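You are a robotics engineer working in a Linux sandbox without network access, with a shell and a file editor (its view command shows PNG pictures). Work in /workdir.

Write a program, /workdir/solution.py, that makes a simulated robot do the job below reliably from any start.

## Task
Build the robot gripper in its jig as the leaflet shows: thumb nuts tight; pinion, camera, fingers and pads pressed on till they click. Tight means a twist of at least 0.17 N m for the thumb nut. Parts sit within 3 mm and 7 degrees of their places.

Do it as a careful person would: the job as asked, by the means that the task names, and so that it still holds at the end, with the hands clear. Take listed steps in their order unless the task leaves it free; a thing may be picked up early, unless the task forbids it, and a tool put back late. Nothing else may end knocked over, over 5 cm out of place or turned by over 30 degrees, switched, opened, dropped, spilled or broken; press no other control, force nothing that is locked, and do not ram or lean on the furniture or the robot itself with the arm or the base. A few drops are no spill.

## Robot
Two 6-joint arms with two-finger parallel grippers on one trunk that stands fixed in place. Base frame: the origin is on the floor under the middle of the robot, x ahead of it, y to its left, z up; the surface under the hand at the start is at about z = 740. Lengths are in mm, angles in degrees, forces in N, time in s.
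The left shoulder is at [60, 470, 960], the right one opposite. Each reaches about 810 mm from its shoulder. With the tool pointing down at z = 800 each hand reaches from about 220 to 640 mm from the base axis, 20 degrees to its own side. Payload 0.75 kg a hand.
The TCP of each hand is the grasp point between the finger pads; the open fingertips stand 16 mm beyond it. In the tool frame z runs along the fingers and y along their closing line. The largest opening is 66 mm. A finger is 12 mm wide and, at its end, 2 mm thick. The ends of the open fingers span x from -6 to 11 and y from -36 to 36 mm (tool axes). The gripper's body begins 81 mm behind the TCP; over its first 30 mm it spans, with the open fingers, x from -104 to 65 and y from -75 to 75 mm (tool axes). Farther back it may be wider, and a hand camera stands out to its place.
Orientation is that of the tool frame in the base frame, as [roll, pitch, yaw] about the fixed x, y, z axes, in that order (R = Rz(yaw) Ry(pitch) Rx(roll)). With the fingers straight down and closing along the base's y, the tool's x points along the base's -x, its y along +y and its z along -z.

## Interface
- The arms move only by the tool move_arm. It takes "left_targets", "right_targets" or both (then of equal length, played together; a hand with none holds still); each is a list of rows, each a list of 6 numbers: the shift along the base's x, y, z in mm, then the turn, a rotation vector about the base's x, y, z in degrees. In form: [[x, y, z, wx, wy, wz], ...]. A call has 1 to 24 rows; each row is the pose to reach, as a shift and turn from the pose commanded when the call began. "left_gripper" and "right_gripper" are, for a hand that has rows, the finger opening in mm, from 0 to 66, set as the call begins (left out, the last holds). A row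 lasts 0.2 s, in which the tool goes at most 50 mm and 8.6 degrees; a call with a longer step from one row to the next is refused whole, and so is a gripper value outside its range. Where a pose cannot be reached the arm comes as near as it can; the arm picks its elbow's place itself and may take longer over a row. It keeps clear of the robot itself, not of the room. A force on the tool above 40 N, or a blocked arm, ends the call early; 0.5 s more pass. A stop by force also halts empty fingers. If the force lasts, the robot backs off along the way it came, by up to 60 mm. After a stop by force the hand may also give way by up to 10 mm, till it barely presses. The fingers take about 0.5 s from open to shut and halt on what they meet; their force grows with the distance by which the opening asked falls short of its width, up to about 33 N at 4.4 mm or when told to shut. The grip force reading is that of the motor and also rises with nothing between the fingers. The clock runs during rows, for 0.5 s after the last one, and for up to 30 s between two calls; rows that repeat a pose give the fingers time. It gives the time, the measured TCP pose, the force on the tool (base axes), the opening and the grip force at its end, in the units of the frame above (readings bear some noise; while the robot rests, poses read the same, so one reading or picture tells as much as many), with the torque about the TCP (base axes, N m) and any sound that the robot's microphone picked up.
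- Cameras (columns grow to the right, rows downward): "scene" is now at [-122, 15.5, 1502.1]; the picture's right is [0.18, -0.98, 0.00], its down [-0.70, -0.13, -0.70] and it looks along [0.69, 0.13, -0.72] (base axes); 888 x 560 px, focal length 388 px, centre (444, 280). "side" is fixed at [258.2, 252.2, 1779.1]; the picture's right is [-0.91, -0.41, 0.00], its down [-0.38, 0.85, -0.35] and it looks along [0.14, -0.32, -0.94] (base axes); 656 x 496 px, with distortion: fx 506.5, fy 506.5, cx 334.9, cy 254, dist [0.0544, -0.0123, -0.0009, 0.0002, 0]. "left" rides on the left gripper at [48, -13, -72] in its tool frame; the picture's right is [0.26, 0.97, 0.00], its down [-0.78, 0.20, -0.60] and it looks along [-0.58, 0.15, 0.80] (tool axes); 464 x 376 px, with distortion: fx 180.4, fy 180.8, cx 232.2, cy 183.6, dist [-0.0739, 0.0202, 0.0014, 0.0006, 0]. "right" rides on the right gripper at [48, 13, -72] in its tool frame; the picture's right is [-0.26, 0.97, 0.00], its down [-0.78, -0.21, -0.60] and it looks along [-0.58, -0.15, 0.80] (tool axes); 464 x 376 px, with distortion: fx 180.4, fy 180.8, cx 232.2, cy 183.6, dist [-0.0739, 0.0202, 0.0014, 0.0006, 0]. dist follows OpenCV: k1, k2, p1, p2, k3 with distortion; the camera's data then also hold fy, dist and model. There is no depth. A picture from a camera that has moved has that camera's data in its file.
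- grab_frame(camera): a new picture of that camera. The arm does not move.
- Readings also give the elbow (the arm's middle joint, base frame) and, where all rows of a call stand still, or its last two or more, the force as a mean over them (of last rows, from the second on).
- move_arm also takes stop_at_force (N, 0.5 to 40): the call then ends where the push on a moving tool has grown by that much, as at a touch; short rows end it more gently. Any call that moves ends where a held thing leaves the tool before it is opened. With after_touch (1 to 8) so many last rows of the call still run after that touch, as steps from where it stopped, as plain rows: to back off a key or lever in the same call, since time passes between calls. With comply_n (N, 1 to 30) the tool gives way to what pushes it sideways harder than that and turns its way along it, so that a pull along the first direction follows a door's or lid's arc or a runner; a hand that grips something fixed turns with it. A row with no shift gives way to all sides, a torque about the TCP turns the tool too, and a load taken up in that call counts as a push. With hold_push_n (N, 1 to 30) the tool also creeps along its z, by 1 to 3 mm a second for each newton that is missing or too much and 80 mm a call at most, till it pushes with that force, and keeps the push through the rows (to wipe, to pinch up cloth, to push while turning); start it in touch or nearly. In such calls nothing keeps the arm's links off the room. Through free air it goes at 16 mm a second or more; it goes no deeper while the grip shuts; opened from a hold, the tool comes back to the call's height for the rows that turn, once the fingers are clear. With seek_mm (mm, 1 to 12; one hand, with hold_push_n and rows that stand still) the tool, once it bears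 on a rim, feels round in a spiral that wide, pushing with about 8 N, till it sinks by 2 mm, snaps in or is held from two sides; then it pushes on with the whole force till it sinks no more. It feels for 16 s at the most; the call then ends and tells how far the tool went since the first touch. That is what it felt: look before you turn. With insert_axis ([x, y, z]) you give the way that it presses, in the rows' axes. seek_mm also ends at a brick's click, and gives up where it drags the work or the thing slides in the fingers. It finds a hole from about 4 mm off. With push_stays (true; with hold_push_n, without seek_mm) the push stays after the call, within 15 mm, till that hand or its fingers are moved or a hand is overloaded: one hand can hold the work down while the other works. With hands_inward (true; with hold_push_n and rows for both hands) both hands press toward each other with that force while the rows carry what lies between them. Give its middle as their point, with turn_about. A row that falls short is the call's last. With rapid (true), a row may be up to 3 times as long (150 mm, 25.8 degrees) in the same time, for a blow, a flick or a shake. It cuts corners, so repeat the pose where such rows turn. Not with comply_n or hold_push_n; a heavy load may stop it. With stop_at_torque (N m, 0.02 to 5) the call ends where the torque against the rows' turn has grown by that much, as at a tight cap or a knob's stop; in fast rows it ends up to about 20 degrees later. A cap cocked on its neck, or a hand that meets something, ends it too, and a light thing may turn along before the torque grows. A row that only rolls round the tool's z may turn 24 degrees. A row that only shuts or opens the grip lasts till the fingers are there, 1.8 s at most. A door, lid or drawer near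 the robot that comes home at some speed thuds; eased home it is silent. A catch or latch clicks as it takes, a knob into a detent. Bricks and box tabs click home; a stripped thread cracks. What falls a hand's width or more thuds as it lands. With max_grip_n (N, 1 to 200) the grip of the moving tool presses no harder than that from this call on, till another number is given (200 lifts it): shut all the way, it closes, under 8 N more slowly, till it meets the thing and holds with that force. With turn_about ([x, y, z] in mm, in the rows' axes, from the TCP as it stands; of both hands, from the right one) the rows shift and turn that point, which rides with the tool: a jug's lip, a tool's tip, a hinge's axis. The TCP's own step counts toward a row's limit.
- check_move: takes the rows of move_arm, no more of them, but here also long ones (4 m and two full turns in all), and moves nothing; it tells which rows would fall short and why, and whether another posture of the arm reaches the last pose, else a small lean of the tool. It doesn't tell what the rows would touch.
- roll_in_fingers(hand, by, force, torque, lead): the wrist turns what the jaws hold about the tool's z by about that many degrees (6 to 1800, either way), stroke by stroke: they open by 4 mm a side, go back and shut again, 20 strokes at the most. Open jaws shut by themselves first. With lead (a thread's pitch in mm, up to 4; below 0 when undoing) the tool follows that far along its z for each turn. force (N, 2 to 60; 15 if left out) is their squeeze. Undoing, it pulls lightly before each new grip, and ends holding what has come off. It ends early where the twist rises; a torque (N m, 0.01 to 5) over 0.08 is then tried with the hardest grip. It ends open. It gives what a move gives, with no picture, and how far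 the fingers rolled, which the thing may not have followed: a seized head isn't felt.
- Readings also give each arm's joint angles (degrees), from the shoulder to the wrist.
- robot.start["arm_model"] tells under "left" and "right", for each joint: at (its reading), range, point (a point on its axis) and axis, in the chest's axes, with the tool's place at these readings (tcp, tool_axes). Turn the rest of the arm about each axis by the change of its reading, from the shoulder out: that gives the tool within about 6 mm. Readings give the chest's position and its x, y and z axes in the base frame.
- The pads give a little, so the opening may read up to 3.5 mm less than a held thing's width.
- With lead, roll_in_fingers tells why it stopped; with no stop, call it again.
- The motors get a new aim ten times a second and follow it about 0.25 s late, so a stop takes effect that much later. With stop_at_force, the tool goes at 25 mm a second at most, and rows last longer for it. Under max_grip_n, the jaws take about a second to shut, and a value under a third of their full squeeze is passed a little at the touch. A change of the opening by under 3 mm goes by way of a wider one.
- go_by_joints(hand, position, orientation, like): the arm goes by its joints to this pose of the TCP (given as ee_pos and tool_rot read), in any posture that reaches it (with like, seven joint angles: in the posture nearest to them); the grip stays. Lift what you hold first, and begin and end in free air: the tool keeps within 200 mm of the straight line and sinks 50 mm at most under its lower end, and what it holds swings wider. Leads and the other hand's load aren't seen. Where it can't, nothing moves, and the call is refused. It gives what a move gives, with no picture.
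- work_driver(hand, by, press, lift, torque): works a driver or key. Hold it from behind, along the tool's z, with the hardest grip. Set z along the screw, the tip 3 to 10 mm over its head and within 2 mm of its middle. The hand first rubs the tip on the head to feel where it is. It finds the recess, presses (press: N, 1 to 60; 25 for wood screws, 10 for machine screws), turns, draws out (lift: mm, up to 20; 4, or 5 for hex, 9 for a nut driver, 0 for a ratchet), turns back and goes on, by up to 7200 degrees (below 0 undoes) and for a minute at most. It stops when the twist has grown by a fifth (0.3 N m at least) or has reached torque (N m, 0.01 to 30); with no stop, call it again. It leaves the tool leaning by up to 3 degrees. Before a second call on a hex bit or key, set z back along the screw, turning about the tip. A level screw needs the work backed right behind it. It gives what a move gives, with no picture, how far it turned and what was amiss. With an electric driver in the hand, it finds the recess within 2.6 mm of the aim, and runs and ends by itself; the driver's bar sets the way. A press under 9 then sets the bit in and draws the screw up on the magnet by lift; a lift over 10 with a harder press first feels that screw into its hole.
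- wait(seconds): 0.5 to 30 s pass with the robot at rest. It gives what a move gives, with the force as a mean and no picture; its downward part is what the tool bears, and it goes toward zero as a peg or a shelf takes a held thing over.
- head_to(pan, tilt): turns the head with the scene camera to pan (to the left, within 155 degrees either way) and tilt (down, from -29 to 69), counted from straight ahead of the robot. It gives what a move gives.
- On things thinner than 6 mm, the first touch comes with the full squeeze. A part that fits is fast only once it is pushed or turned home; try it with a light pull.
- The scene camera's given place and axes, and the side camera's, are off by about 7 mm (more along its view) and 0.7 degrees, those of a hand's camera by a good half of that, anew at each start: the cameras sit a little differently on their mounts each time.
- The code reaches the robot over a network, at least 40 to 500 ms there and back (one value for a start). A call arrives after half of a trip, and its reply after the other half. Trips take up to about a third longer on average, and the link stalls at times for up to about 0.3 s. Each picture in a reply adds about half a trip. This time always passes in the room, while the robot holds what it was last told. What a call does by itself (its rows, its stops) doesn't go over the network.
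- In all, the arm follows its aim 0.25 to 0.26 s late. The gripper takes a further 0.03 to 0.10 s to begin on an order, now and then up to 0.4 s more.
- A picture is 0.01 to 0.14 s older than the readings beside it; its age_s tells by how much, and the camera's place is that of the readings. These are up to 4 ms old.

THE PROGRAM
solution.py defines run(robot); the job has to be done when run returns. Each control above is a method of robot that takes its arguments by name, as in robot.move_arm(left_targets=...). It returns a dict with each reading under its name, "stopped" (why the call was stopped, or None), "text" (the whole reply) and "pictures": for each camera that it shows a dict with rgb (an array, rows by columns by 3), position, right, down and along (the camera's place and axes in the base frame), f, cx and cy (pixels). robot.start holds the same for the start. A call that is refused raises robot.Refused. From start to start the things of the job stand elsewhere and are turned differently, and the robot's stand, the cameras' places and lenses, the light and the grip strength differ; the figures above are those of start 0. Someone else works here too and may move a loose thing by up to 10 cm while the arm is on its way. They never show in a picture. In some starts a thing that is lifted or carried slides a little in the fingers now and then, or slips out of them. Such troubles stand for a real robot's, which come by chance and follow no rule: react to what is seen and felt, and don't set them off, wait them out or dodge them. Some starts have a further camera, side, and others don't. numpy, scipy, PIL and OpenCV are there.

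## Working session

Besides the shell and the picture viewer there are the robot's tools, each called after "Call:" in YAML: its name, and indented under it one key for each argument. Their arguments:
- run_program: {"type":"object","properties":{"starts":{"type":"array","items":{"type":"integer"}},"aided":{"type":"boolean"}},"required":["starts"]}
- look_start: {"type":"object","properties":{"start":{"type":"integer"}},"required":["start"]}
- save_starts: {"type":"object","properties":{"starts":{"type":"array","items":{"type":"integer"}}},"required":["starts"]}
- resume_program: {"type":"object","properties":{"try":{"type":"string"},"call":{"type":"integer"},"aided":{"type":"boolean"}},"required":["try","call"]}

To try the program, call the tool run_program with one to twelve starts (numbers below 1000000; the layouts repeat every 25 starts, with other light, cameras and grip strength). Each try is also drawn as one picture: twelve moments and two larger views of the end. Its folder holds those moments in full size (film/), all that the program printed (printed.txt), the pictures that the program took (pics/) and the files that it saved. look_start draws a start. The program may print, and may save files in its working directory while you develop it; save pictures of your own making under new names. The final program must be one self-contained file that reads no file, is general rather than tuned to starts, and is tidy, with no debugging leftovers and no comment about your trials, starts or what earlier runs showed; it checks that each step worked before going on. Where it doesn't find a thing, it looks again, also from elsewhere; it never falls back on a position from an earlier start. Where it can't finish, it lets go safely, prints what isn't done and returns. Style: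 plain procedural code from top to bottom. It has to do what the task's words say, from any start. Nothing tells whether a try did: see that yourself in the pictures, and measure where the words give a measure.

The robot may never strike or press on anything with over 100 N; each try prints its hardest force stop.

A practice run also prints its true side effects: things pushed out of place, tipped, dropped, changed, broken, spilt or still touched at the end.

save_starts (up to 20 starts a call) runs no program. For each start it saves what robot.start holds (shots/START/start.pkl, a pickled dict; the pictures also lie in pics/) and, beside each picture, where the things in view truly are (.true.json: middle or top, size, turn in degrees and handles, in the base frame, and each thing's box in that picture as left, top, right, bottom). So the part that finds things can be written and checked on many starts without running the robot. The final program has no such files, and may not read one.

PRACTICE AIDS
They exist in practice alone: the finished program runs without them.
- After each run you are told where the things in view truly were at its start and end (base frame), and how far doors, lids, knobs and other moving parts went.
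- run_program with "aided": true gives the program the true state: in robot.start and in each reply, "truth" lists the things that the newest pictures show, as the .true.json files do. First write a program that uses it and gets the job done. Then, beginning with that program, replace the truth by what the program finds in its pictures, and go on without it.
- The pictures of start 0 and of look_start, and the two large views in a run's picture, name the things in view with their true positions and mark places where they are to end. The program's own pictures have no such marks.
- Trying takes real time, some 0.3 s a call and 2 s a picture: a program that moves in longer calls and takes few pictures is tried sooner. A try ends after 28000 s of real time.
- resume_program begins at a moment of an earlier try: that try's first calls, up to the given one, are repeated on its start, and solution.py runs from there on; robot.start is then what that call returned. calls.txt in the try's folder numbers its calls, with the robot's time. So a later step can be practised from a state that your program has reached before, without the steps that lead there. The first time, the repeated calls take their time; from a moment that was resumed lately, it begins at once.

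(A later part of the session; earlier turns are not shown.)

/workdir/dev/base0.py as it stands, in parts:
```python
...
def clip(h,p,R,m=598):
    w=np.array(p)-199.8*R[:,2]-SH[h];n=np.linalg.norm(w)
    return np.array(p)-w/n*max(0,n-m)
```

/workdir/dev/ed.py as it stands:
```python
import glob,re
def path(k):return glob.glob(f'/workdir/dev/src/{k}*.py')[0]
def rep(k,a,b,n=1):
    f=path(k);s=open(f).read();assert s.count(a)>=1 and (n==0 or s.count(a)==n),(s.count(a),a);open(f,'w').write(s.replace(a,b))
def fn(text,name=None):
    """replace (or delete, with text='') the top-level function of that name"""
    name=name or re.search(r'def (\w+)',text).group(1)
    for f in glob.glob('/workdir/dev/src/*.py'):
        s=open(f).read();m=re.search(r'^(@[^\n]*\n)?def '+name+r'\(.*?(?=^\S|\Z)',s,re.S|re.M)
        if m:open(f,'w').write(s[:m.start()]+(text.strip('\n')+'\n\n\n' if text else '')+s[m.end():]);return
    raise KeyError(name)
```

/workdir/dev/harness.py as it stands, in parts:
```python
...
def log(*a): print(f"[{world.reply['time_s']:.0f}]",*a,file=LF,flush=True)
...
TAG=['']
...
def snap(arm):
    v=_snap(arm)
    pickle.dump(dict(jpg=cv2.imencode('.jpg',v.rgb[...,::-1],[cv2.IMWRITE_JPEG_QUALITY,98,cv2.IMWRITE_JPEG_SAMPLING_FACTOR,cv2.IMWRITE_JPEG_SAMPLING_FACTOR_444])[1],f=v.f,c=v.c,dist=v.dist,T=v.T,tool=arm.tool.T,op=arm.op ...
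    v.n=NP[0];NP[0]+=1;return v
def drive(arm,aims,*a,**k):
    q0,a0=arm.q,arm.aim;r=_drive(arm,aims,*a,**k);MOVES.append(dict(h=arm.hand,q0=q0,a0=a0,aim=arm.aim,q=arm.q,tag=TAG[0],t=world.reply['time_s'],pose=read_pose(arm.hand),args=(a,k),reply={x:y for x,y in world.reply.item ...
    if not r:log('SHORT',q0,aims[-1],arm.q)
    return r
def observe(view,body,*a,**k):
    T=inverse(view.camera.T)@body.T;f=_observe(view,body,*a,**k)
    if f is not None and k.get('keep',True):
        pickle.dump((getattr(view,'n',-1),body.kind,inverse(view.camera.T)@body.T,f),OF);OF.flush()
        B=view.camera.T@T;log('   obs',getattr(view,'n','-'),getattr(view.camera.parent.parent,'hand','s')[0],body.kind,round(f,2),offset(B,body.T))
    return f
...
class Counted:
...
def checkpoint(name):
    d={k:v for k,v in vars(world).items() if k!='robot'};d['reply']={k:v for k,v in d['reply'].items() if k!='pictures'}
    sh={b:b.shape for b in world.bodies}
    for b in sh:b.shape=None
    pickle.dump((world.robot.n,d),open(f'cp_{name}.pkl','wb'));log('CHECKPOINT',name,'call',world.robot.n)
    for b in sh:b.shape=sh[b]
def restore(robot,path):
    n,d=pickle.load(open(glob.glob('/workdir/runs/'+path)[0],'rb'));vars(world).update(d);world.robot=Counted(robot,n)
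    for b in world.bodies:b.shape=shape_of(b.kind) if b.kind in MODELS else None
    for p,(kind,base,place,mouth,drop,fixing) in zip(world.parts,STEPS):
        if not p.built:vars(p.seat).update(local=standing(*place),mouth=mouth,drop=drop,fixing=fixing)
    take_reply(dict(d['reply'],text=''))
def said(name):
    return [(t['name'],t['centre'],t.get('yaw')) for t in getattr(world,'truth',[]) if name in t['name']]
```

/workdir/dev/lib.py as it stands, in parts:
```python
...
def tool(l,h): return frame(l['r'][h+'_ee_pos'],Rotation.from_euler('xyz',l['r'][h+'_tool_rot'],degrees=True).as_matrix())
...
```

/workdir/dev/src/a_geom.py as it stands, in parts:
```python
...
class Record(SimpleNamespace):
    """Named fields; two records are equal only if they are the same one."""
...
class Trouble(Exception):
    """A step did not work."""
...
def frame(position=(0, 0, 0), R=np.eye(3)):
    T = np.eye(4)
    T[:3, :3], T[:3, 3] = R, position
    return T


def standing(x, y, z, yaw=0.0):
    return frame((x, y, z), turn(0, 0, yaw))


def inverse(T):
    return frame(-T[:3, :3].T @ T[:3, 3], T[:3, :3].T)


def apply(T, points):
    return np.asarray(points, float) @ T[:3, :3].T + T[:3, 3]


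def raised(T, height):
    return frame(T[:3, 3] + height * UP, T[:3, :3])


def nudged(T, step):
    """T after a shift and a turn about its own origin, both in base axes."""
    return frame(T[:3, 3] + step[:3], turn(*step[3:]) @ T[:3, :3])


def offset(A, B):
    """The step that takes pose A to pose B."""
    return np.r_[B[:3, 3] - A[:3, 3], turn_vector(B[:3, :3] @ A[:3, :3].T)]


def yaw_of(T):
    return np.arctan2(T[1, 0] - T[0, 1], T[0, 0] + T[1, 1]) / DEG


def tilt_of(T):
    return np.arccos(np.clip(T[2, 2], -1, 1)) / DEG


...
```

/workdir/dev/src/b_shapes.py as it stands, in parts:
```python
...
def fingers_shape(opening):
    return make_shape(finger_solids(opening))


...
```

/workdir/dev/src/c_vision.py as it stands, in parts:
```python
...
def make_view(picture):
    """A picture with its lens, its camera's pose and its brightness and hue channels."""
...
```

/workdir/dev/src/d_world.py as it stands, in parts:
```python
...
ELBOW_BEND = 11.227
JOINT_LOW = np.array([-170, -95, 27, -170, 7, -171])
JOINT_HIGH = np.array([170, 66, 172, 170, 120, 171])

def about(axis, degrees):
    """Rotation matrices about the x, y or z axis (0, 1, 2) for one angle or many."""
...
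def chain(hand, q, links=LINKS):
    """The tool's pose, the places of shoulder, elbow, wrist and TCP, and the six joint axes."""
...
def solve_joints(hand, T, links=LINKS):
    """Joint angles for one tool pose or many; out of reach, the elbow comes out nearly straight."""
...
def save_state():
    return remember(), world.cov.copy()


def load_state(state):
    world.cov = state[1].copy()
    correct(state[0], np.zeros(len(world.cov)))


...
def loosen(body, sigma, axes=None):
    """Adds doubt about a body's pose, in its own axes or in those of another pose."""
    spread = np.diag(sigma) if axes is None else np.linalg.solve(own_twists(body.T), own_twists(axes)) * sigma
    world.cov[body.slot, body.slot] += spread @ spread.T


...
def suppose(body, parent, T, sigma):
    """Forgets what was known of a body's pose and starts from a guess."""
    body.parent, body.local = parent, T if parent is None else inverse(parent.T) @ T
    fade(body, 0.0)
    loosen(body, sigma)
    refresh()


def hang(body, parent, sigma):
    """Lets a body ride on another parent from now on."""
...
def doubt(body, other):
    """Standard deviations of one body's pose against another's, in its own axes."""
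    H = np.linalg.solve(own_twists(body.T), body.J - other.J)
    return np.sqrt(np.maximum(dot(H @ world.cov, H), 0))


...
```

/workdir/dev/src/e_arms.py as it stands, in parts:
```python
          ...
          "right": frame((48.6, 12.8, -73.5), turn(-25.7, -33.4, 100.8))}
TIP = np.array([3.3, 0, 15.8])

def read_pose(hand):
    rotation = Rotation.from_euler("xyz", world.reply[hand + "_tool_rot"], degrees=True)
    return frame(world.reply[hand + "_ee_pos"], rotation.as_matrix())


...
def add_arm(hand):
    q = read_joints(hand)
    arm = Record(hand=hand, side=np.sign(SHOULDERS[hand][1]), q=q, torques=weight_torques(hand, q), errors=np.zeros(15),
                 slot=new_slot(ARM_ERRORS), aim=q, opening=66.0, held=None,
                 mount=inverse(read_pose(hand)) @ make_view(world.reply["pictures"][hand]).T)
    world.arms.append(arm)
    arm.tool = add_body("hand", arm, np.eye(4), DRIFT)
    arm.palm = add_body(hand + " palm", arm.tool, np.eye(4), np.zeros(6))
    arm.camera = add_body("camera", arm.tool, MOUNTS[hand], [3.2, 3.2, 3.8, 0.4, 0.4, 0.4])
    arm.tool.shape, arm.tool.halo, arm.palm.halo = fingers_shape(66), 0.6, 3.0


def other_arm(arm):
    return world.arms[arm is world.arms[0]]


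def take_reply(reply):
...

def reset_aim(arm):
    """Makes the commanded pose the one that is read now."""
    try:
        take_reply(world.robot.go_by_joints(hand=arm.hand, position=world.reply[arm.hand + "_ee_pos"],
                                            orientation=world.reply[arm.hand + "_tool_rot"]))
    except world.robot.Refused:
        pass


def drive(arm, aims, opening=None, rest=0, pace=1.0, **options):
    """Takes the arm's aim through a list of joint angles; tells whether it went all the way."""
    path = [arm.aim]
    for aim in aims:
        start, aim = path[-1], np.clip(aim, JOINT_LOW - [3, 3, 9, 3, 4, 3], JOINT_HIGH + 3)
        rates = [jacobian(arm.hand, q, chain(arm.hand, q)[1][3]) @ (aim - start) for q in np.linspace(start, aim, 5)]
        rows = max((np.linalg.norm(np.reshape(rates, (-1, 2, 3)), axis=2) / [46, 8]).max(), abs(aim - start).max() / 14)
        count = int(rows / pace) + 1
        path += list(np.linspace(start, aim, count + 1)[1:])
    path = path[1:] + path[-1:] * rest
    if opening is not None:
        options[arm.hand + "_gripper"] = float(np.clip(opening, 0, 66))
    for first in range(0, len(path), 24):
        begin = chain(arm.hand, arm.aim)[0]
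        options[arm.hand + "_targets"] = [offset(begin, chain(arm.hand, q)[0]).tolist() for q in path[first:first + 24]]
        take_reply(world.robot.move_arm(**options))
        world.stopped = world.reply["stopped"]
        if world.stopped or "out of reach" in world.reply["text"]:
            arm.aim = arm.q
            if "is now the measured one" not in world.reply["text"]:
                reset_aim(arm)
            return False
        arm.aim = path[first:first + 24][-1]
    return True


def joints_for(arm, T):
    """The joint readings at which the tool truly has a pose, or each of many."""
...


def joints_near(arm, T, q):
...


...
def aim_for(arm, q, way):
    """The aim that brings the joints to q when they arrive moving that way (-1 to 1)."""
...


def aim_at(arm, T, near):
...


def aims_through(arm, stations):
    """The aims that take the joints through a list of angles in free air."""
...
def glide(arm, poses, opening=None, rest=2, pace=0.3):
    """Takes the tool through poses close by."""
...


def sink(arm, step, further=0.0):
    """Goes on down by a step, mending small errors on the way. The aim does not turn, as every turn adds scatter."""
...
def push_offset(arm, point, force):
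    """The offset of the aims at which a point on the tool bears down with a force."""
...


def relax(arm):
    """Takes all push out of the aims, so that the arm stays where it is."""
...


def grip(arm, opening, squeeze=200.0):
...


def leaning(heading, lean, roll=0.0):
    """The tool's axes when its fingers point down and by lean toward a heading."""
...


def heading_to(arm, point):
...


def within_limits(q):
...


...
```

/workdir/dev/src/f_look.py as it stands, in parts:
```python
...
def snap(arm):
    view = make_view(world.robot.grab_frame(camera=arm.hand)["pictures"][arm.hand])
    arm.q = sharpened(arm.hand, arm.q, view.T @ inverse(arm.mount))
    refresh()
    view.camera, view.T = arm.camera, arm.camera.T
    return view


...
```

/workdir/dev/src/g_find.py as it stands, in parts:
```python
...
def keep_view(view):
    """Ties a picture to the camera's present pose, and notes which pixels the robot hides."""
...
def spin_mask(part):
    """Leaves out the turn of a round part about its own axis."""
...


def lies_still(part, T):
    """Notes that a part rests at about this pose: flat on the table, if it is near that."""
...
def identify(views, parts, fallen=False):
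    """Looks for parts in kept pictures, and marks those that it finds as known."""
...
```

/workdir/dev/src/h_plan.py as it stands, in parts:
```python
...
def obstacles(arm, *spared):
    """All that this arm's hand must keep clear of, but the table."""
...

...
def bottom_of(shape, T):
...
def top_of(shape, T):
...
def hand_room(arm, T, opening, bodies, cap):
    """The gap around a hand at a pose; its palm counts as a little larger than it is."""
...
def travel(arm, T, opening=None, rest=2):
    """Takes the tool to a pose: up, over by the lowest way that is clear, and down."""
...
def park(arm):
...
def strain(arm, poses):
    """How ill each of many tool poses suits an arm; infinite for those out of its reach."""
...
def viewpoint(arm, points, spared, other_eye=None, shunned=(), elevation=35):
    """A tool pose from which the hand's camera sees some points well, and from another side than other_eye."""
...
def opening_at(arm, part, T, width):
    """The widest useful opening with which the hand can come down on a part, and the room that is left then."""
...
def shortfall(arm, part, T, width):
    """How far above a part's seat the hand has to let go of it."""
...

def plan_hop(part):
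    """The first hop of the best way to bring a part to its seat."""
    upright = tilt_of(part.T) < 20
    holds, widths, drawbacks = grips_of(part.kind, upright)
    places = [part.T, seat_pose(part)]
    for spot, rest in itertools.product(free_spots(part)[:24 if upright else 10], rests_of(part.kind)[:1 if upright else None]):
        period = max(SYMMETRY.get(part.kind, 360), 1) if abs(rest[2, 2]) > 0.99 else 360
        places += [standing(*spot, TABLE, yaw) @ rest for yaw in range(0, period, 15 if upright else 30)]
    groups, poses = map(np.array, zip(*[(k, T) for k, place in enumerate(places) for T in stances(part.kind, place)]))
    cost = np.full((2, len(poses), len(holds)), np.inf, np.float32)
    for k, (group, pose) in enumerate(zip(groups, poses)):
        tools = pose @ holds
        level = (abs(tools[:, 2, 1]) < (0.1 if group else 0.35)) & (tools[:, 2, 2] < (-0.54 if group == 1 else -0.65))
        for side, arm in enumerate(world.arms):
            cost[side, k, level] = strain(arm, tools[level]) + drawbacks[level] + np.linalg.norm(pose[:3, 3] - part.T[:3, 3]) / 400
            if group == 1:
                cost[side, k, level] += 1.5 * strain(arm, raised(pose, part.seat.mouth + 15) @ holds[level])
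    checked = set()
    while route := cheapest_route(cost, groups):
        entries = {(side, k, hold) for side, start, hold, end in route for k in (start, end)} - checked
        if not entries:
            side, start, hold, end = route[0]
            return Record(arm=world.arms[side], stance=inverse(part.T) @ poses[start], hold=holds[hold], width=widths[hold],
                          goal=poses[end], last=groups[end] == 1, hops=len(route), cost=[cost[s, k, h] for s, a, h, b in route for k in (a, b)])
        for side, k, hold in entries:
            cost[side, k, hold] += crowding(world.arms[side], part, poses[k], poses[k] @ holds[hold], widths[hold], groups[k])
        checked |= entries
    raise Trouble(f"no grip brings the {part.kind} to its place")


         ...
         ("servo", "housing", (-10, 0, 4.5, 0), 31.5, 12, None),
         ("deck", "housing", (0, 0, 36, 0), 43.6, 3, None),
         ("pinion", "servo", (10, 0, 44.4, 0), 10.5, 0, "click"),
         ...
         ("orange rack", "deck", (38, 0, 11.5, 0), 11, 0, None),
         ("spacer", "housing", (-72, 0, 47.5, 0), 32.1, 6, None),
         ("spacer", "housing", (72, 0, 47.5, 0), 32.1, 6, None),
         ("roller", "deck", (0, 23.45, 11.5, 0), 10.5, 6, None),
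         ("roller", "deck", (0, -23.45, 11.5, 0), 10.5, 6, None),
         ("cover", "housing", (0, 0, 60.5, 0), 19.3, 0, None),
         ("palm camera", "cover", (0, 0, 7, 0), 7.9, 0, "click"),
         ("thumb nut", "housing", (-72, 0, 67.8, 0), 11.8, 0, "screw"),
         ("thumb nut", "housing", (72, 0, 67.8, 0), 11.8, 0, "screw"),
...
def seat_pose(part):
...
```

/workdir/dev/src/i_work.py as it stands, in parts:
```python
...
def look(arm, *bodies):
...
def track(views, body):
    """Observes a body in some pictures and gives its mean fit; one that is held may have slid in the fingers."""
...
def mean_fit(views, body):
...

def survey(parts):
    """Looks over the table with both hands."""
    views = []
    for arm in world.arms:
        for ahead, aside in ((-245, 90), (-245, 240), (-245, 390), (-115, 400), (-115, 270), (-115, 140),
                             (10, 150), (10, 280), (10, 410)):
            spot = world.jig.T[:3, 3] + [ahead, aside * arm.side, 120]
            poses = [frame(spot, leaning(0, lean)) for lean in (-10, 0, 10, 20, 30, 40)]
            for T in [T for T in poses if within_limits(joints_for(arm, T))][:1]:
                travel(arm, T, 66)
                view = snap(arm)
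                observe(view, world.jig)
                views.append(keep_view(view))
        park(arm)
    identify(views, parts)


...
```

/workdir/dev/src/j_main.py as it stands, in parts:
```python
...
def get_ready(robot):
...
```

```bash
cd /workdir/dev
python - <<'E'
from ed import *
rep('c','JOINT_LOW = np.array([-170, -95, 27, -170, 7, -171])','JOINT_LOW = np.array([-170, -95, 27, -168, 7, -169])')
rep('c','JOINT_HIGH = np.array([170, 66, 172, 170, 120, 171])','JOINT_HIGH = np.array([170, 66, 172, 168, 120, 169])')
rep('e','aim=q, opening=66.0, held=None,','aim=q, aim_lost=True, opening=66.0, held=None,')
fn('''
def reset_aim(arm):
    """Makes the commanded pose the one that is read now."""
    q = solve_joints(arm.hand, read_pose(arm.hand)).clip(JOINT_LOW - MARGINS, JOINT_HIGH + 3)
    T = chain(arm.hand, q)[0]
    try:
        take_reply(world.robot.go_by_joints(
            hand=arm.hand, position=T[:3, 3].tolist(), like=np.insert(q * JOINT_SIGNS[arm.hand], 2, 0).tolist(),
            orientation=Rotation.from_matrix(T[:3, :3]).as_euler("xyz", degrees=True).tolist()))
        arm.aim, arm.aim_lost = q, bool(world.reply["stopped"])
    except world.robot.Refused:
        log('  RESET REFUSED')
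        arm.aim_lost = True


def check_loads():
    for arm in world.arms:
        if arm.held and (arm.opening < arm.width - 4.2 or "left the tool" in world.reply["text"]):
            hang(arm.held, world.table, np.zeros(6))
            part, arm.held = arm.held, None
            raise Trouble(f"the {part.kind} slipped out")
''')
rep('e','TIP = np.array','MARGINS = np.array([3, 3, 9, 3, 4, 3])\nTIP = np.array')
rep('e','JOINT_LOW - [3, 3, 9, 3, 4, 3]','JOINT_LOW - MARGINS')
rep('e','''    path = [arm.aim]
''','''    if arm.aim_lost:
        reset_aim(arm)
    path = [arm.aim]
''')
rep('e','''        if world.stopped or "out of reach" in world.reply["text"]:
            arm.aim = arm.q
            if "is now the measured one" not in world.reply["text"]:
                reset_aim(arm)
            return False
        arm.aim = path[first:first + 24][-1]
''','''        short = bool(world.stopped) or "out of reach" in world.reply["text"]
        arm.aim, arm.aim_lost = arm.q if short else path[first:first + 24][-1], short or arm.aim_lost
        check_loads()
        if short:
            return False
''')
rep('f','''    view = make_view(world.robot.grab_frame(camera=arm.hand)["pictures"][arm.hand])
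''','''    reply = world.robot.grab_frame(camera=arm.hand)
    view = make_view(reply["pictures"][arm.hand])
    world.heard += reply["text"]
''')
rep('j','        reset_aim(arm)\n','')
rep('h','''def plan_hop(part):
    """The first hop of the best way to bring a part to its seat."""''','''def plan_hop(part, whim):
    """The first hop of the best way to bring a part to its seat; some whim leads to other ways than before."""''')
rep('h','''    places = [part.T, seat_pose(part)]
''','''    drawbacks = drawbacks + whim * RANDOM.random(len(holds))
    places = [part.T, seat_pose(part)]
''')
rep('h','''    checked = set()
''','''            if group == 1 and part.seat.fixing == "screw":
                turned = pose @ standing(0, 0, 0, -80) @ holds[level]
                wraps = abs(joints_for(arm, turned) - joints_for(arm, tools[level])).max(1, initial=0) > 170
                cost[side, k, level] += np.where(wraps, np.inf, strain(arm, turned))
    checked = set()
''')
rep('h','''            return Record(arm=world.arms[side], stance=inverse(part.T) @ poses[start], hold=holds[hold], width=widths[hold],
                          goal=poses[end], last=groups[end] == 1, hops=len(route), cost=[cost[s, k, h] for s, a, h, b in route for k in (a, b)])
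''','''            spin = inverse(poses[end]) @ places[groups[end]]
            return Record(arm=world.arms[side], start=poses[start] @ spin, hold=inverse(spin) @ holds[hold], width=widths[hold],
                          goal=places[groups[end]], last=groups[end] == 1)
''')
rep('h','"housing", (0, 0, 36, 0), 43.6','"housing", (0, 0, 36.6, 0), 43')
rep('h','(-72, 0, 47.5, 0), 32.1','(-72, 0, 48.2, 0), 31.4')
rep('h','(72, 0, 47.5, 0), 32.1','(72, 0, 48.2, 0), 31.4')
rep('h','(0, 0, 60.5, 0), 19.3','(0, 0, 61.2, 0), 18.4')
rep('h','67.8, 0), 11.8','68.5, 0), 11.1',2)
s=open(path('i')).read()
s=s[:s.index('def survey(')]+'''def survey(parts, fallen=False):
    """Looks over the table with both hands."""
    views = []
    for arm in world.arms:
        park(other_arm(arm))
        for ahead, aside in ((-245, 90), (-245, 240), (-245, 390), (-115, 400), (-115, 270), (-115, 140),
                             (10, 150), (10, 280), (10, 410)):
            spot = world.jig.T[:3, 3] + [ahead, aside * arm.side, 120] + fallen * RANDOM.uniform([-40, -40, 10], 50)
            poses = [frame(spot, leaning(0, lean)) for lean in (-10, 0, 10, 20, 30, 40)]
            for T in [T for T in poses if within_limits(joints_for(arm, T)) and hand_room(arm, T, 66, obstacles(arm), 20) >= 20][:1]:
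                travel(arm, T, 66)
                view = snap(arm)
                observe(view, world.jig)
                views.append(keep_view(view))
    identify(views, parts, fallen)


def close_views(points, spared, elevations):
    """Pictures of some points from several sides, by a hand that can see them."""
    views = []
    for arm in sorted(world.arms, key=lambda arm: -arm.side * points[0, 1]):
        park(other_arm(arm))
        for elevation in elevations[len(views):]:
            T = viewpoint(arm, points, spared, views[-1].T[:3, 3] if views else None, elevation=elevation)
            if T is not None:
                travel(arm, T, 66)
                views.append(keep_view(snap(arm)))
        if views:
            break
    return views


def locate(part, fallen):
    """Looks for a part where it was last known to be, and then all over the table."""
    for wide in (not part.known, True, True):
        if wide:
            log('  SURVEY')
            survey([other for other in world.parts if other is part or not other.known], True)
        if part.known:
            points = apply(part.T, part.shape.corners[::3])
            identify(close_views(points, [part], (60, 42)), [part], fallen or wide)
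        if part.known:
            log('PART', part.kind, round(part.score, 2), part.T[:3, 3], round(yaw_of(part.T)), round(tilt_of(part.T)), said(part.kind))
            return
    raise Trouble(f"the {part.kind} is nowhere to be seen")


# ---------------------------------------------------------------- taking and setting down

def lower(arm, wanted):
    """Brings the fingertips down to a pose, by steps that grow smaller."""
    trim = np.zeros(6)
    for attempt in range(20):
        step, slack = offset(arm.tool.T @ frame(TIP), wanted @ frame(TIP)), 1 + attempt / 25
        if np.linalg.norm(step[:2]) > 1.7 * slack + max(-step[2], 0) / 4 or np.linalg.norm(step[3:]) > 1.3 * slack or step[2] > 2.5:
            glide(arm, [nudged(raised(wanted, height), trim) for height in (15, 8)])
            trim += offset(arm.tool.T, raised(wanted, 8)) / 3
        elif step[2] < -1.2 * slack:
            sink(arm, step[:3] * [1, 1, 0.5] - 0.7 * UP)
        else:
            log('  lowered', attempt, step)
            return
    raise Trouble(f"the {arm.hand} hand did not get to its place")


def take(part, hop):
    """Grips a part where it is."""
    arm = hop.arm
    opening = opening_at(arm, part, part.T @ hop.hold, hop.width)[0]
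    above = top_of(part.shape, part.T) - bottom_of(fingers_shape(opening), part.T @ hop.hold)
    travel(arm, raised(part.T @ hop.hold, above + 25), opening)
    fits = look(arm, part)
    for height in [above + 8] + [8] * int(above > 14):
        glide(arm, [raised(part.T @ hop.hold, height)])
        fits += look(arm, part)
        if max(fits[-2:]) < 0.45 or fits[-1] < 0.3:
            raise Trouble(f"the {part.kind} is not where it was")
    lower(arm, part.T @ hop.hold)
    grip(arm, 0)
    if abs(arm.opening - hop.width + 1.2) > 2.8:
        log('  opening', arm.opening, hop.width)
        grip(arm, opening)
        raise Trouble(f"the {part.kind} was not gripped")
    arm.held, arm.width, arm.taken_at = part, hop.width, part.T
    hang(part, arm.tool, np.array([0.6, 0.6, 0.3, 1, 1, 1]) * spin_mask(part))
    part.local[1, 3] -= (part.local @ hop.hold)[1, 3]


def pick(part, hop):
    lies_still(part, hop.start)
    park(other_arm(hop.arm))
    take(part, hop)
    glide(hop.arm, [raised(hop.arm.tool.T, 20)])
    if look(hop.arm, part)[0] < 0.4:
        raise Trouble(f"the {part.kind} does not sit well in the hand")
    log('  in hand', offset(part.T, hop.arm.tool.T @ inverse(hop.hold)), hop.arm.opening)


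def let_go(arm, spare):
    part, width = arm.held, arm.opening + 1
    relax(arm)
    hang(part, world.table, np.array([0.7, 0.7, 0.7, 1.5, 1.5, 1.5]) * spin_mask(part))
    arm.held = None
    grip(arm, width + spare)
    glide(arm, [raised(arm.tool.T, top_of(part.shape, part.T) - bottom_of(arm.tool.shape, arm.tool.T) + 15)])


def put_down(arm, goal):
    part = arm.held
    travel(arm, raised(goal, 25) @ inverse(part.local))
    look(arm, part)
    glide(arm, [raised(goal, 6) @ inverse(part.local)])
    sink(arm, min(goal[2, 3] - part.T[2, 3] - 3, -1.2) * UP)
    let_go(arm, opening_at(arm, part, arm.tool.T, arm.width)[0] - arm.width)
    lies_still(part, part.T)
    if look(arm, part)[0] < 0.45:
        raise Trouble(f"the {part.kind} did not stay where it was put")
    log('  left at', offset(part.T, goal))


# ---------------------------------------------------------------- fitting a part

def post_watcher(arm, part):
    """Sends the other hand to where its camera sees the part and its seat from a second side."""
    watcher, poses = other_arm(arm), [over_seat(part, height) for height in (0, part.seat.mouth, part.seat.mouth + 35)]
    shunned = [Record(shape=body.shape, T=T @ inverse(part.local), halo=0.6) for T in poses for body in (arm.tool, arm.palm)]
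    low = part.shape.probes[part.shape.probes[:, 2] < 13]
    T = viewpoint(watcher, apply(raised(poses[1], 4), low[::len(low) // 20 + 1]), [part, arm.tool, arm.palm],
                  apply(poses[1] @ inverse(part.local), arm.camera.local[:3, 3]), shunned)
    if T is not None:
        travel(watcher, T, 66)
    return [watcher, arm] if T is not None else [arm]


def over_seat(part, height):
    return seat_pose(part) @ frame(height * UP)


def height_of(part):
    return (inverse(seat_pose(part)) @ part.T)[2, 3]


def rack_under(part):
    """The rack on which a part rides, if any."""
    while part is not world.housing and not part.kind.endswith("rack"):
        part = part.seat.base
    return None if part is world.housing else part


def watch(eyes, part):
    """Pictures of a part and of what it goes on, which has some play."""
    views, base = [snap(arm) for arm in eyes][::-1], part.seat.base
    loosen(world.housing, [0.15, 0.15, 0, 0, 0, 0.07])
    if base is not world.housing:
        loosen(base, [0.25, 0.25, 0.05, 0.05, 0.05, 0.15])
        if rack_under(base):
            loosen(rack_under(base), [1.2, 0.2, 0, 0.3, 0.1, 0])
    for body in dict.fromkeys([world.housing, base]):
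        mean_fit(views, body)
    return views


def radial(arm, step):
    return np.r_[about(2, -arm.q[0]) @ step[:3], step[3:]]


def engage(arm, part, eyes):
    """Lowers a part until it has entered its guide.

    Pressed lightly on a rim, the part slides away from the shoulder. So it is set down a little short."""
    mouth, trim = part.seat.mouth, np.zeros(6)
    for attempt in range(12):
        short = np.r_[about(2, heading_to(arm, part.T[:3, 3])) @ [-0.6, 0, 0], 0, 0, 0]
        glide(arm, [nudged(over_seat(part, mouth + height), short + trim) @ inverse(part.local) for height in (19, 11)])
        trim += offset(part.T, nudged(over_seat(part, mouth + 11), short)) / (attempt + 3)
        loosen(part, [0.3, 0.1, 0.3, 0.3, 1.2, 0.3], arm.tool.T @ frame(TIP))
        for stair in range(6):
            step = offset(part.T, nudged(over_seat(part, mouth), short))
            if step[2] > -3 and stair:
                break
            sink(arm, np.r_[step[:2], min(step[2] / 2, -1.2)])
            if stair == 0:
                track(watch(eyes, part), part)
        log('  over', stair, radial(arm, -step + short), 'doubt', doubt(part, part.seat.base)[:3])
        if np.linalg.norm(radial(arm, step)[:2]) > 1.4 or np.linalg.norm(step[3:]) > max(1.5, 45 / part.shape.radius):
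            continue
        sink(arm, np.r_[step[:2], min(step[2], 0)], 5)
        for sweep in range(3):
            log('  land', radial(arm, -offset(part.T, over_seat(part, mouth))))
            if height_of(part) < mouth - 3:
                return
            if sweep < 2:
                sink(arm, np.r_[offset(part.T, over_seat(part, mouth))[:2], -1.25], 5)
        if part.seat.fixing == "screw":
            return
    raise Trouble(f"the {part.kind} did not find its place")


def bear_down(arm, point, depth, force):
    """Lowers the tool by some depth and then presses with a force."""
    way = np.clip((joints_near(arm, raised(arm.tool.T, -3), arm.q) - arm.q) / 0.04, -1, 1)
    aim = aim_for(arm, joints_near(arm, raised(arm.tool.T, -depth), arm.q), way)
    drive(arm, [aim, aim + push_offset(arm, point, force)][int(depth == 0):], rest=2, pace=0.12)


def press_home(arm, part):
    """Pushes a part down its guide as far as the hand can follow, or until it clicks."""
    short = min(shortfall(arm, part, seat_pose(part) @ inverse(part.local), arm.width), part.seat.drop)
    sink(arm, min(short - height_of(part) - 1.5, -1.2) * UP)
    for force in (0.5, 2, 4) + (6.5, 9, 12) * (part.seat.fixing == "click"):
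        log('  before', force, radial(arm, -offset(part.T, seat_pose(part))), short, world.reply[arm.hand + '_force'])
        if clicked() if part.seat.fixing == "click" else height_of(part) < short + 1.2:
            break
        bear_down(arm, part.T[:3, 3], max(height_of(part) - short, 0) * (force < 3), force)


def clicked():
    return "snap" in world.heard or "click" in world.heard


def rack_error(part):
    """How far a part has to go along its rack's run to be in its place."""
    rack = rack_under(part)
    if rack is None:
        return 0.0
    place = seat_pose(rack) @ (np.eye(4) if part is rack else inverse(rack.T) @ seat_pose(part))
    return (place - part.T)[:3, 3] @ place[:3, 0]


def slide_home(arm, part):
    for _ in range(10):
        error = rack_error(part)
        if abs(error) < 0.9:
            break
        log('  slide', round(error, 2))
        shift = np.copysign(np.clip(abs(error), 1.2, 2.5), error) * seat_pose(rack_under(part))[:3, 0]
        drive(arm, [aim_at(arm, nudged(chain(arm.hand, arm.aim)[0], np.r_[shift, 0, 0, 0]), arm.aim)], rest=1)


def is_seated(part, views):
    """Whether the pictures show a part in its seat rather than stuck above it."""
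    before, tried, slides = save_state(), [], part is rack_under(part)
    for height in np.arange(0, part.seat.mouth + 2, 4):
        suppose(part, part.seat.base, over_seat(part, height), np.array([0.8 + 2 * slides, 0.8, 1.6, 2, 2, 1.5]) * spin_mask(part))
        tried.append((mean_fit(views, part), height_of(part), part.T))
        load_state(before)
    best, height, T = max(tried, key=lambda item: item[0])
    suppose(part, part.seat.base, seat_pose(part), np.array([0.6 + 2 * slides, 0.6, 0.5, 0.4, 0.4, 1.2]) * spin_mask(part))
    fit = mean_fit(views, part)
    log('SEATED', part.kind, round(fit, 2), offset(np.eye(4), inverse(seat_pose(part)) @ part.T), 'free', round(best, 2), offset(np.eye(4), inverse(seat_pose(part)) @ T), said(part.kind))
    if max(fit, best) > 0.35 and (fit > best - 0.12 or height < 2):
        return True
    lies_still(part, T)
    return False


def fit(part, hop):
    arm = hop.arm
    travel(arm, over_seat(part, part.seat.mouth + 28) @ inverse(part.local))
    eyes = post_watcher(arm, part)
    track(watch(eyes, part), part)
    engage(arm, part, eyes)
    if part.seat.fixing == "screw":
        screw_home(arm, part, eyes)
        eyes = [arm]
    else:
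        press_home(arm, part)
    for _ in range(4):
        if rack_under(part):
            relax(arm)
            loosen(part, [0.7, 0.7, 0.7, 1.5, 1.5, 1])
            track(watch(eyes, part), part)
            slide_home(arm, part)
        let_go(arm, 6)
        if not is_seated(part, watch(eyes, part)) and not (part.seat.fixing == "click" and clicked()):
            raise Trouble(f"the {part.kind} is not in its seat")
        if abs(rack_error(part)) < 1.8:
            break
        take(part, hop)
    part.built = True


# ---------------------------------------------------------------- screwing

def stroke_of(arm, axis, hold):
    """The joint angles along the widest clockwise arc through which an arm can turn a hold about an upright axis."""
    arcs, bodies = [[]], [body for body in obstacles(arm) if np.linalg.norm(body.T[:2, 3] - axis[:2]) > 5]
    for yaw in range(360, -360, -10):
        T = standing(*axis, yaw) @ hold
        q = joints_for(arm, T)
        free = strain(arm, T) < 4 and hand_room(arm, T, 38, bodies, 2) >= 2
        if not free or (arcs[-1] and abs(q - arcs[-1][-1]).max() > 40):
            arcs.append([])
        if free:
            arcs[-1].append(q)
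    return max(arcs, key=len)[:19]


def twist(arm, stations, squeeze):
    """Turns what the jaws hold through a stroke; gives the twist that it bears at the end, in N m."""
    grip(arm, 0, squeeze)
    drive(arm, aims_through(arm, stations), rest=3)
    along = arm.tool.T[:3, 2]
    log('  twist', squeeze, len(stations), 'op', arm.opening, world.reply[arm.hand + "_grasp_force"], 'lag', arm.q - stations[-1], round(along @ world.reply[arm.hand + "_ft_torque"] / along[2], 3), world.reply[arm.hand + "_ft_torque"], world.reply[arm.hand + "_force"])
    return along @ world.reply[arm.hand + "_ft_torque"] / along[2]


def screw_home(arm, part, eyes):
    for force in (0.5, 2):
        bear_down(arm, part.T[:3, 3], 0, force)
        log('  nut at', radial(arm, -offset(part.T, seat_pose(part))))
    track(watch(eyes, part), part)
    log('  nut seen', radial(arm, -offset(part.T, seat_pose(part))), said('nut'))
    park(other_arm(arm))
    axis = frame(part.T[:3, 3])
    first = [joints_near(arm, axis @ standing(0, 0, -2, -yaw) @ inverse(axis) @ arm.tool.T, arm.q) for yaw in range(10, 130, 10)]
    twist(arm, list(itertools.takewhile(within_limits, first)), 14)
    relax(arm)
    arm.held, squeeze = None, 10
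    suppose(part, part.seat.base, over_seat(part, height_of(part)), [0.4, 0.4, 1, 1, 1, 0])
    R = leaning(0, 45, 0 if arm.tool.T[2, 0] * leaning(0, 45)[2, 0] > 0 else 180)
    hold = frame(17 * UP - R @ [2, 0, 7], R)
    for count in range(60):
        grip(arm, 38)
        stations = stroke_of(arm, part.T[:3, 3], hold)
        go(arm, stations[::-1])
        if count % 3 == 0:
            loosen(part, [0.1, 0.1, 1.5, 0.3, 0.3, 0])
            log('  nut', count, look(arm, world.housing, part), offset(seat_pose(part), part.T), said('nut'))
        borne = twist(arm, stations[1:], squeeze)
        relax(arm)
        if borne > 0.3:
            arm.held = part
            hang(part, arm.tool, np.zeros(6))
            return
        if borne > 0.13:
            squeeze += 4
    raise Trouble("the thumb nut did not get tight")


# ---------------------------------------------------------------- the job

def free_hands():
    """After a mishap: puts back what a hand holds, and takes both hands up and away."""
    for arm in sorted(world.arms, key=lambda arm: arm.held is not None):
        try:
            if arm.held:
                put_down(arm, arm.taken_at)
        except Trouble:
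            if arm.held:
                let_go(arm, 8)
        park(arm)


def build_in(part):
    world.heard, mishaps, located = "", 0, False
    while not part.built:
        try:
            if not located:
                locate(part, mishaps > 0)
            located, hop = True, plan_hop(part, 0.8 * mishaps)
            log(' hop', hop.arm.hand, hop.width, 'lean', round(np.arccos(-hop.hold[2, 2]) / DEG), hop.last, joints_for(hop.arm, hop.start @ hop.hold).round(), joints_for(hop.arm, hop.goal @ hop.hold).round())
            pick(part, hop)
            if hop.last:
                fit(part, hop)
            else:
                put_down(hop.arm, hop.goal)
        except Trouble as trouble:
            log('TROUBLE', trouble)
            mishaps, located = mishaps + 1, False
            free_hands()
            if mishaps > 3:
                raise


'''
open(path('i'),'w').write(s)
E
python - <<'E'
s=open('/workdir/dev/harness.py').read()
s=s[:s.index('def said')]+'''def said(name):
    return [(*t['centre'],t.get('yaw')) for t in getattr(world,'truth',[]) if name in t['name'] and not (name=='cover' and 'spacer' in t['name'])]
lib.said=said
'''
s=s.replace("    take_reply(dict(d['reply'],text=''))","    for a in world.arms:a.aim_lost=True\n    take_reply(dict(d['reply'],text=''))")
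open('/workdir/dev/harness.py','w').write(s)
E
cat > exp_build.py <<'E'
import sys
sys.path.insert(0,'/workdir/dev')
from harness import *
START=int(os.getcwd().split('start')[-1])
@guarded
def run(robot):
    get_ready(Counted(robot))
    log([(p.kind,round(float(p.score),2)) if p.known else p.kind+' MISSING' for p in world.parts])
    for k,part in enumerate(world.parts):
        if part.kind=='thumb nut' and START%2:continue
        checkpoint(k);TAG[0]=part.kind
        build_in(part)
    checkpoint(19);free_hands()
E
cat t_plan.py
```

```text
import sys,time;sys.path.insert(0,'/workdir/dev')
from lib import *
def setup(s):
    wake_up(Record(start=pickle.load(open(f'/workdir/shots/{s%25}/start.pkl','rb'))))
    J,P=pickle.load(open(f'/workdir/dev/world{s}.pkl','rb'));suppose(world.jig,None,J,np.zeros(6));world.leaflet.T=frame(J[:3,3])
    for p,(k,T,kn) in zip(world.parts,P):lies_still(p,T);p.known=kn
    for a in world.arms:a.q=joints_for(a,parking(a))
    refresh()
def desc(arm,T):
    z=T[:3,2];return f"h{np.arctan2(z[1],z[0])/DEG:.0f} l{np.arccos(-z[2])/DEG:.0f} q{joints_for(arm,T)[1:].round().astype(int).tolist()}"
if __name__=='__main__':
  for s in map(int,sys.argv[1:]):
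    setup(s);print('start',s,world.jig.T[:3,3])
    for p in world.parts:
        for k in range(4*p.known):
            t=time.time()
            try:h=plan_hop(p)
            except Trouble as e:print(e);break
            print(p.kind,h.arm.hand[0],'w',h.width,desc(h.arm,p.T@h.stance@h.hold),'->','SEAT' if h.last else h.goal[:2,3],desc(h.arm,h.goal@h.hold),np.round(h.cost,1),f'{time.time()-t:.0f}s')
            if h.last:break
            p.local=h.goal;refresh()
        p.local=seat_pose(p);p.known=p.built=True;refresh()Traceback (most recent call last):
  File "<stdin>", line 2, in <module>
  File "/workdir/dev/ed.py", line 4, in rep
    f=path(k);s=open(f).read();assert s.count(a)>=1 and (n==0 or s.count(a)==n),(s.count(a),a);open(f,'w').write(s.replace(a,b))
                                      ^^^^^^^^^^^^^^^^^^^^^^^^^^^^^^^^^^^^^^^^^
AssertionError: (0, 'JOINT_LOW = np.array([-170, -95, 27, -170, 7, -171])')
```

```bash
cd /tmp/bash_jobs.$UID/; for d in $(ls -t | head -3); do ls -la $d; done; grep -n "JOINT_LOW =" /workdir/dev/src/*
```

```text
total 16
drwx------ 2 agent agent 4096 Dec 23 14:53 .
drwx------ 3 agent agent 4096 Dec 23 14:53 ..
-rw-r--r-- 1 agent agent    5 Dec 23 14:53 pid
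-rw-r--r-- 1 agent agent    0 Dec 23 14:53 stderr
-rw-r--r-- 1 agent agent    0 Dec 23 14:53 stdout
-rw-r--r-- 1 agent agent  312 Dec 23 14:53 waiter
/workdir/dev/src/d_world.py:7:JOINT_LOW = np.array([-170, -95, 27, -170, 7, -171])
```

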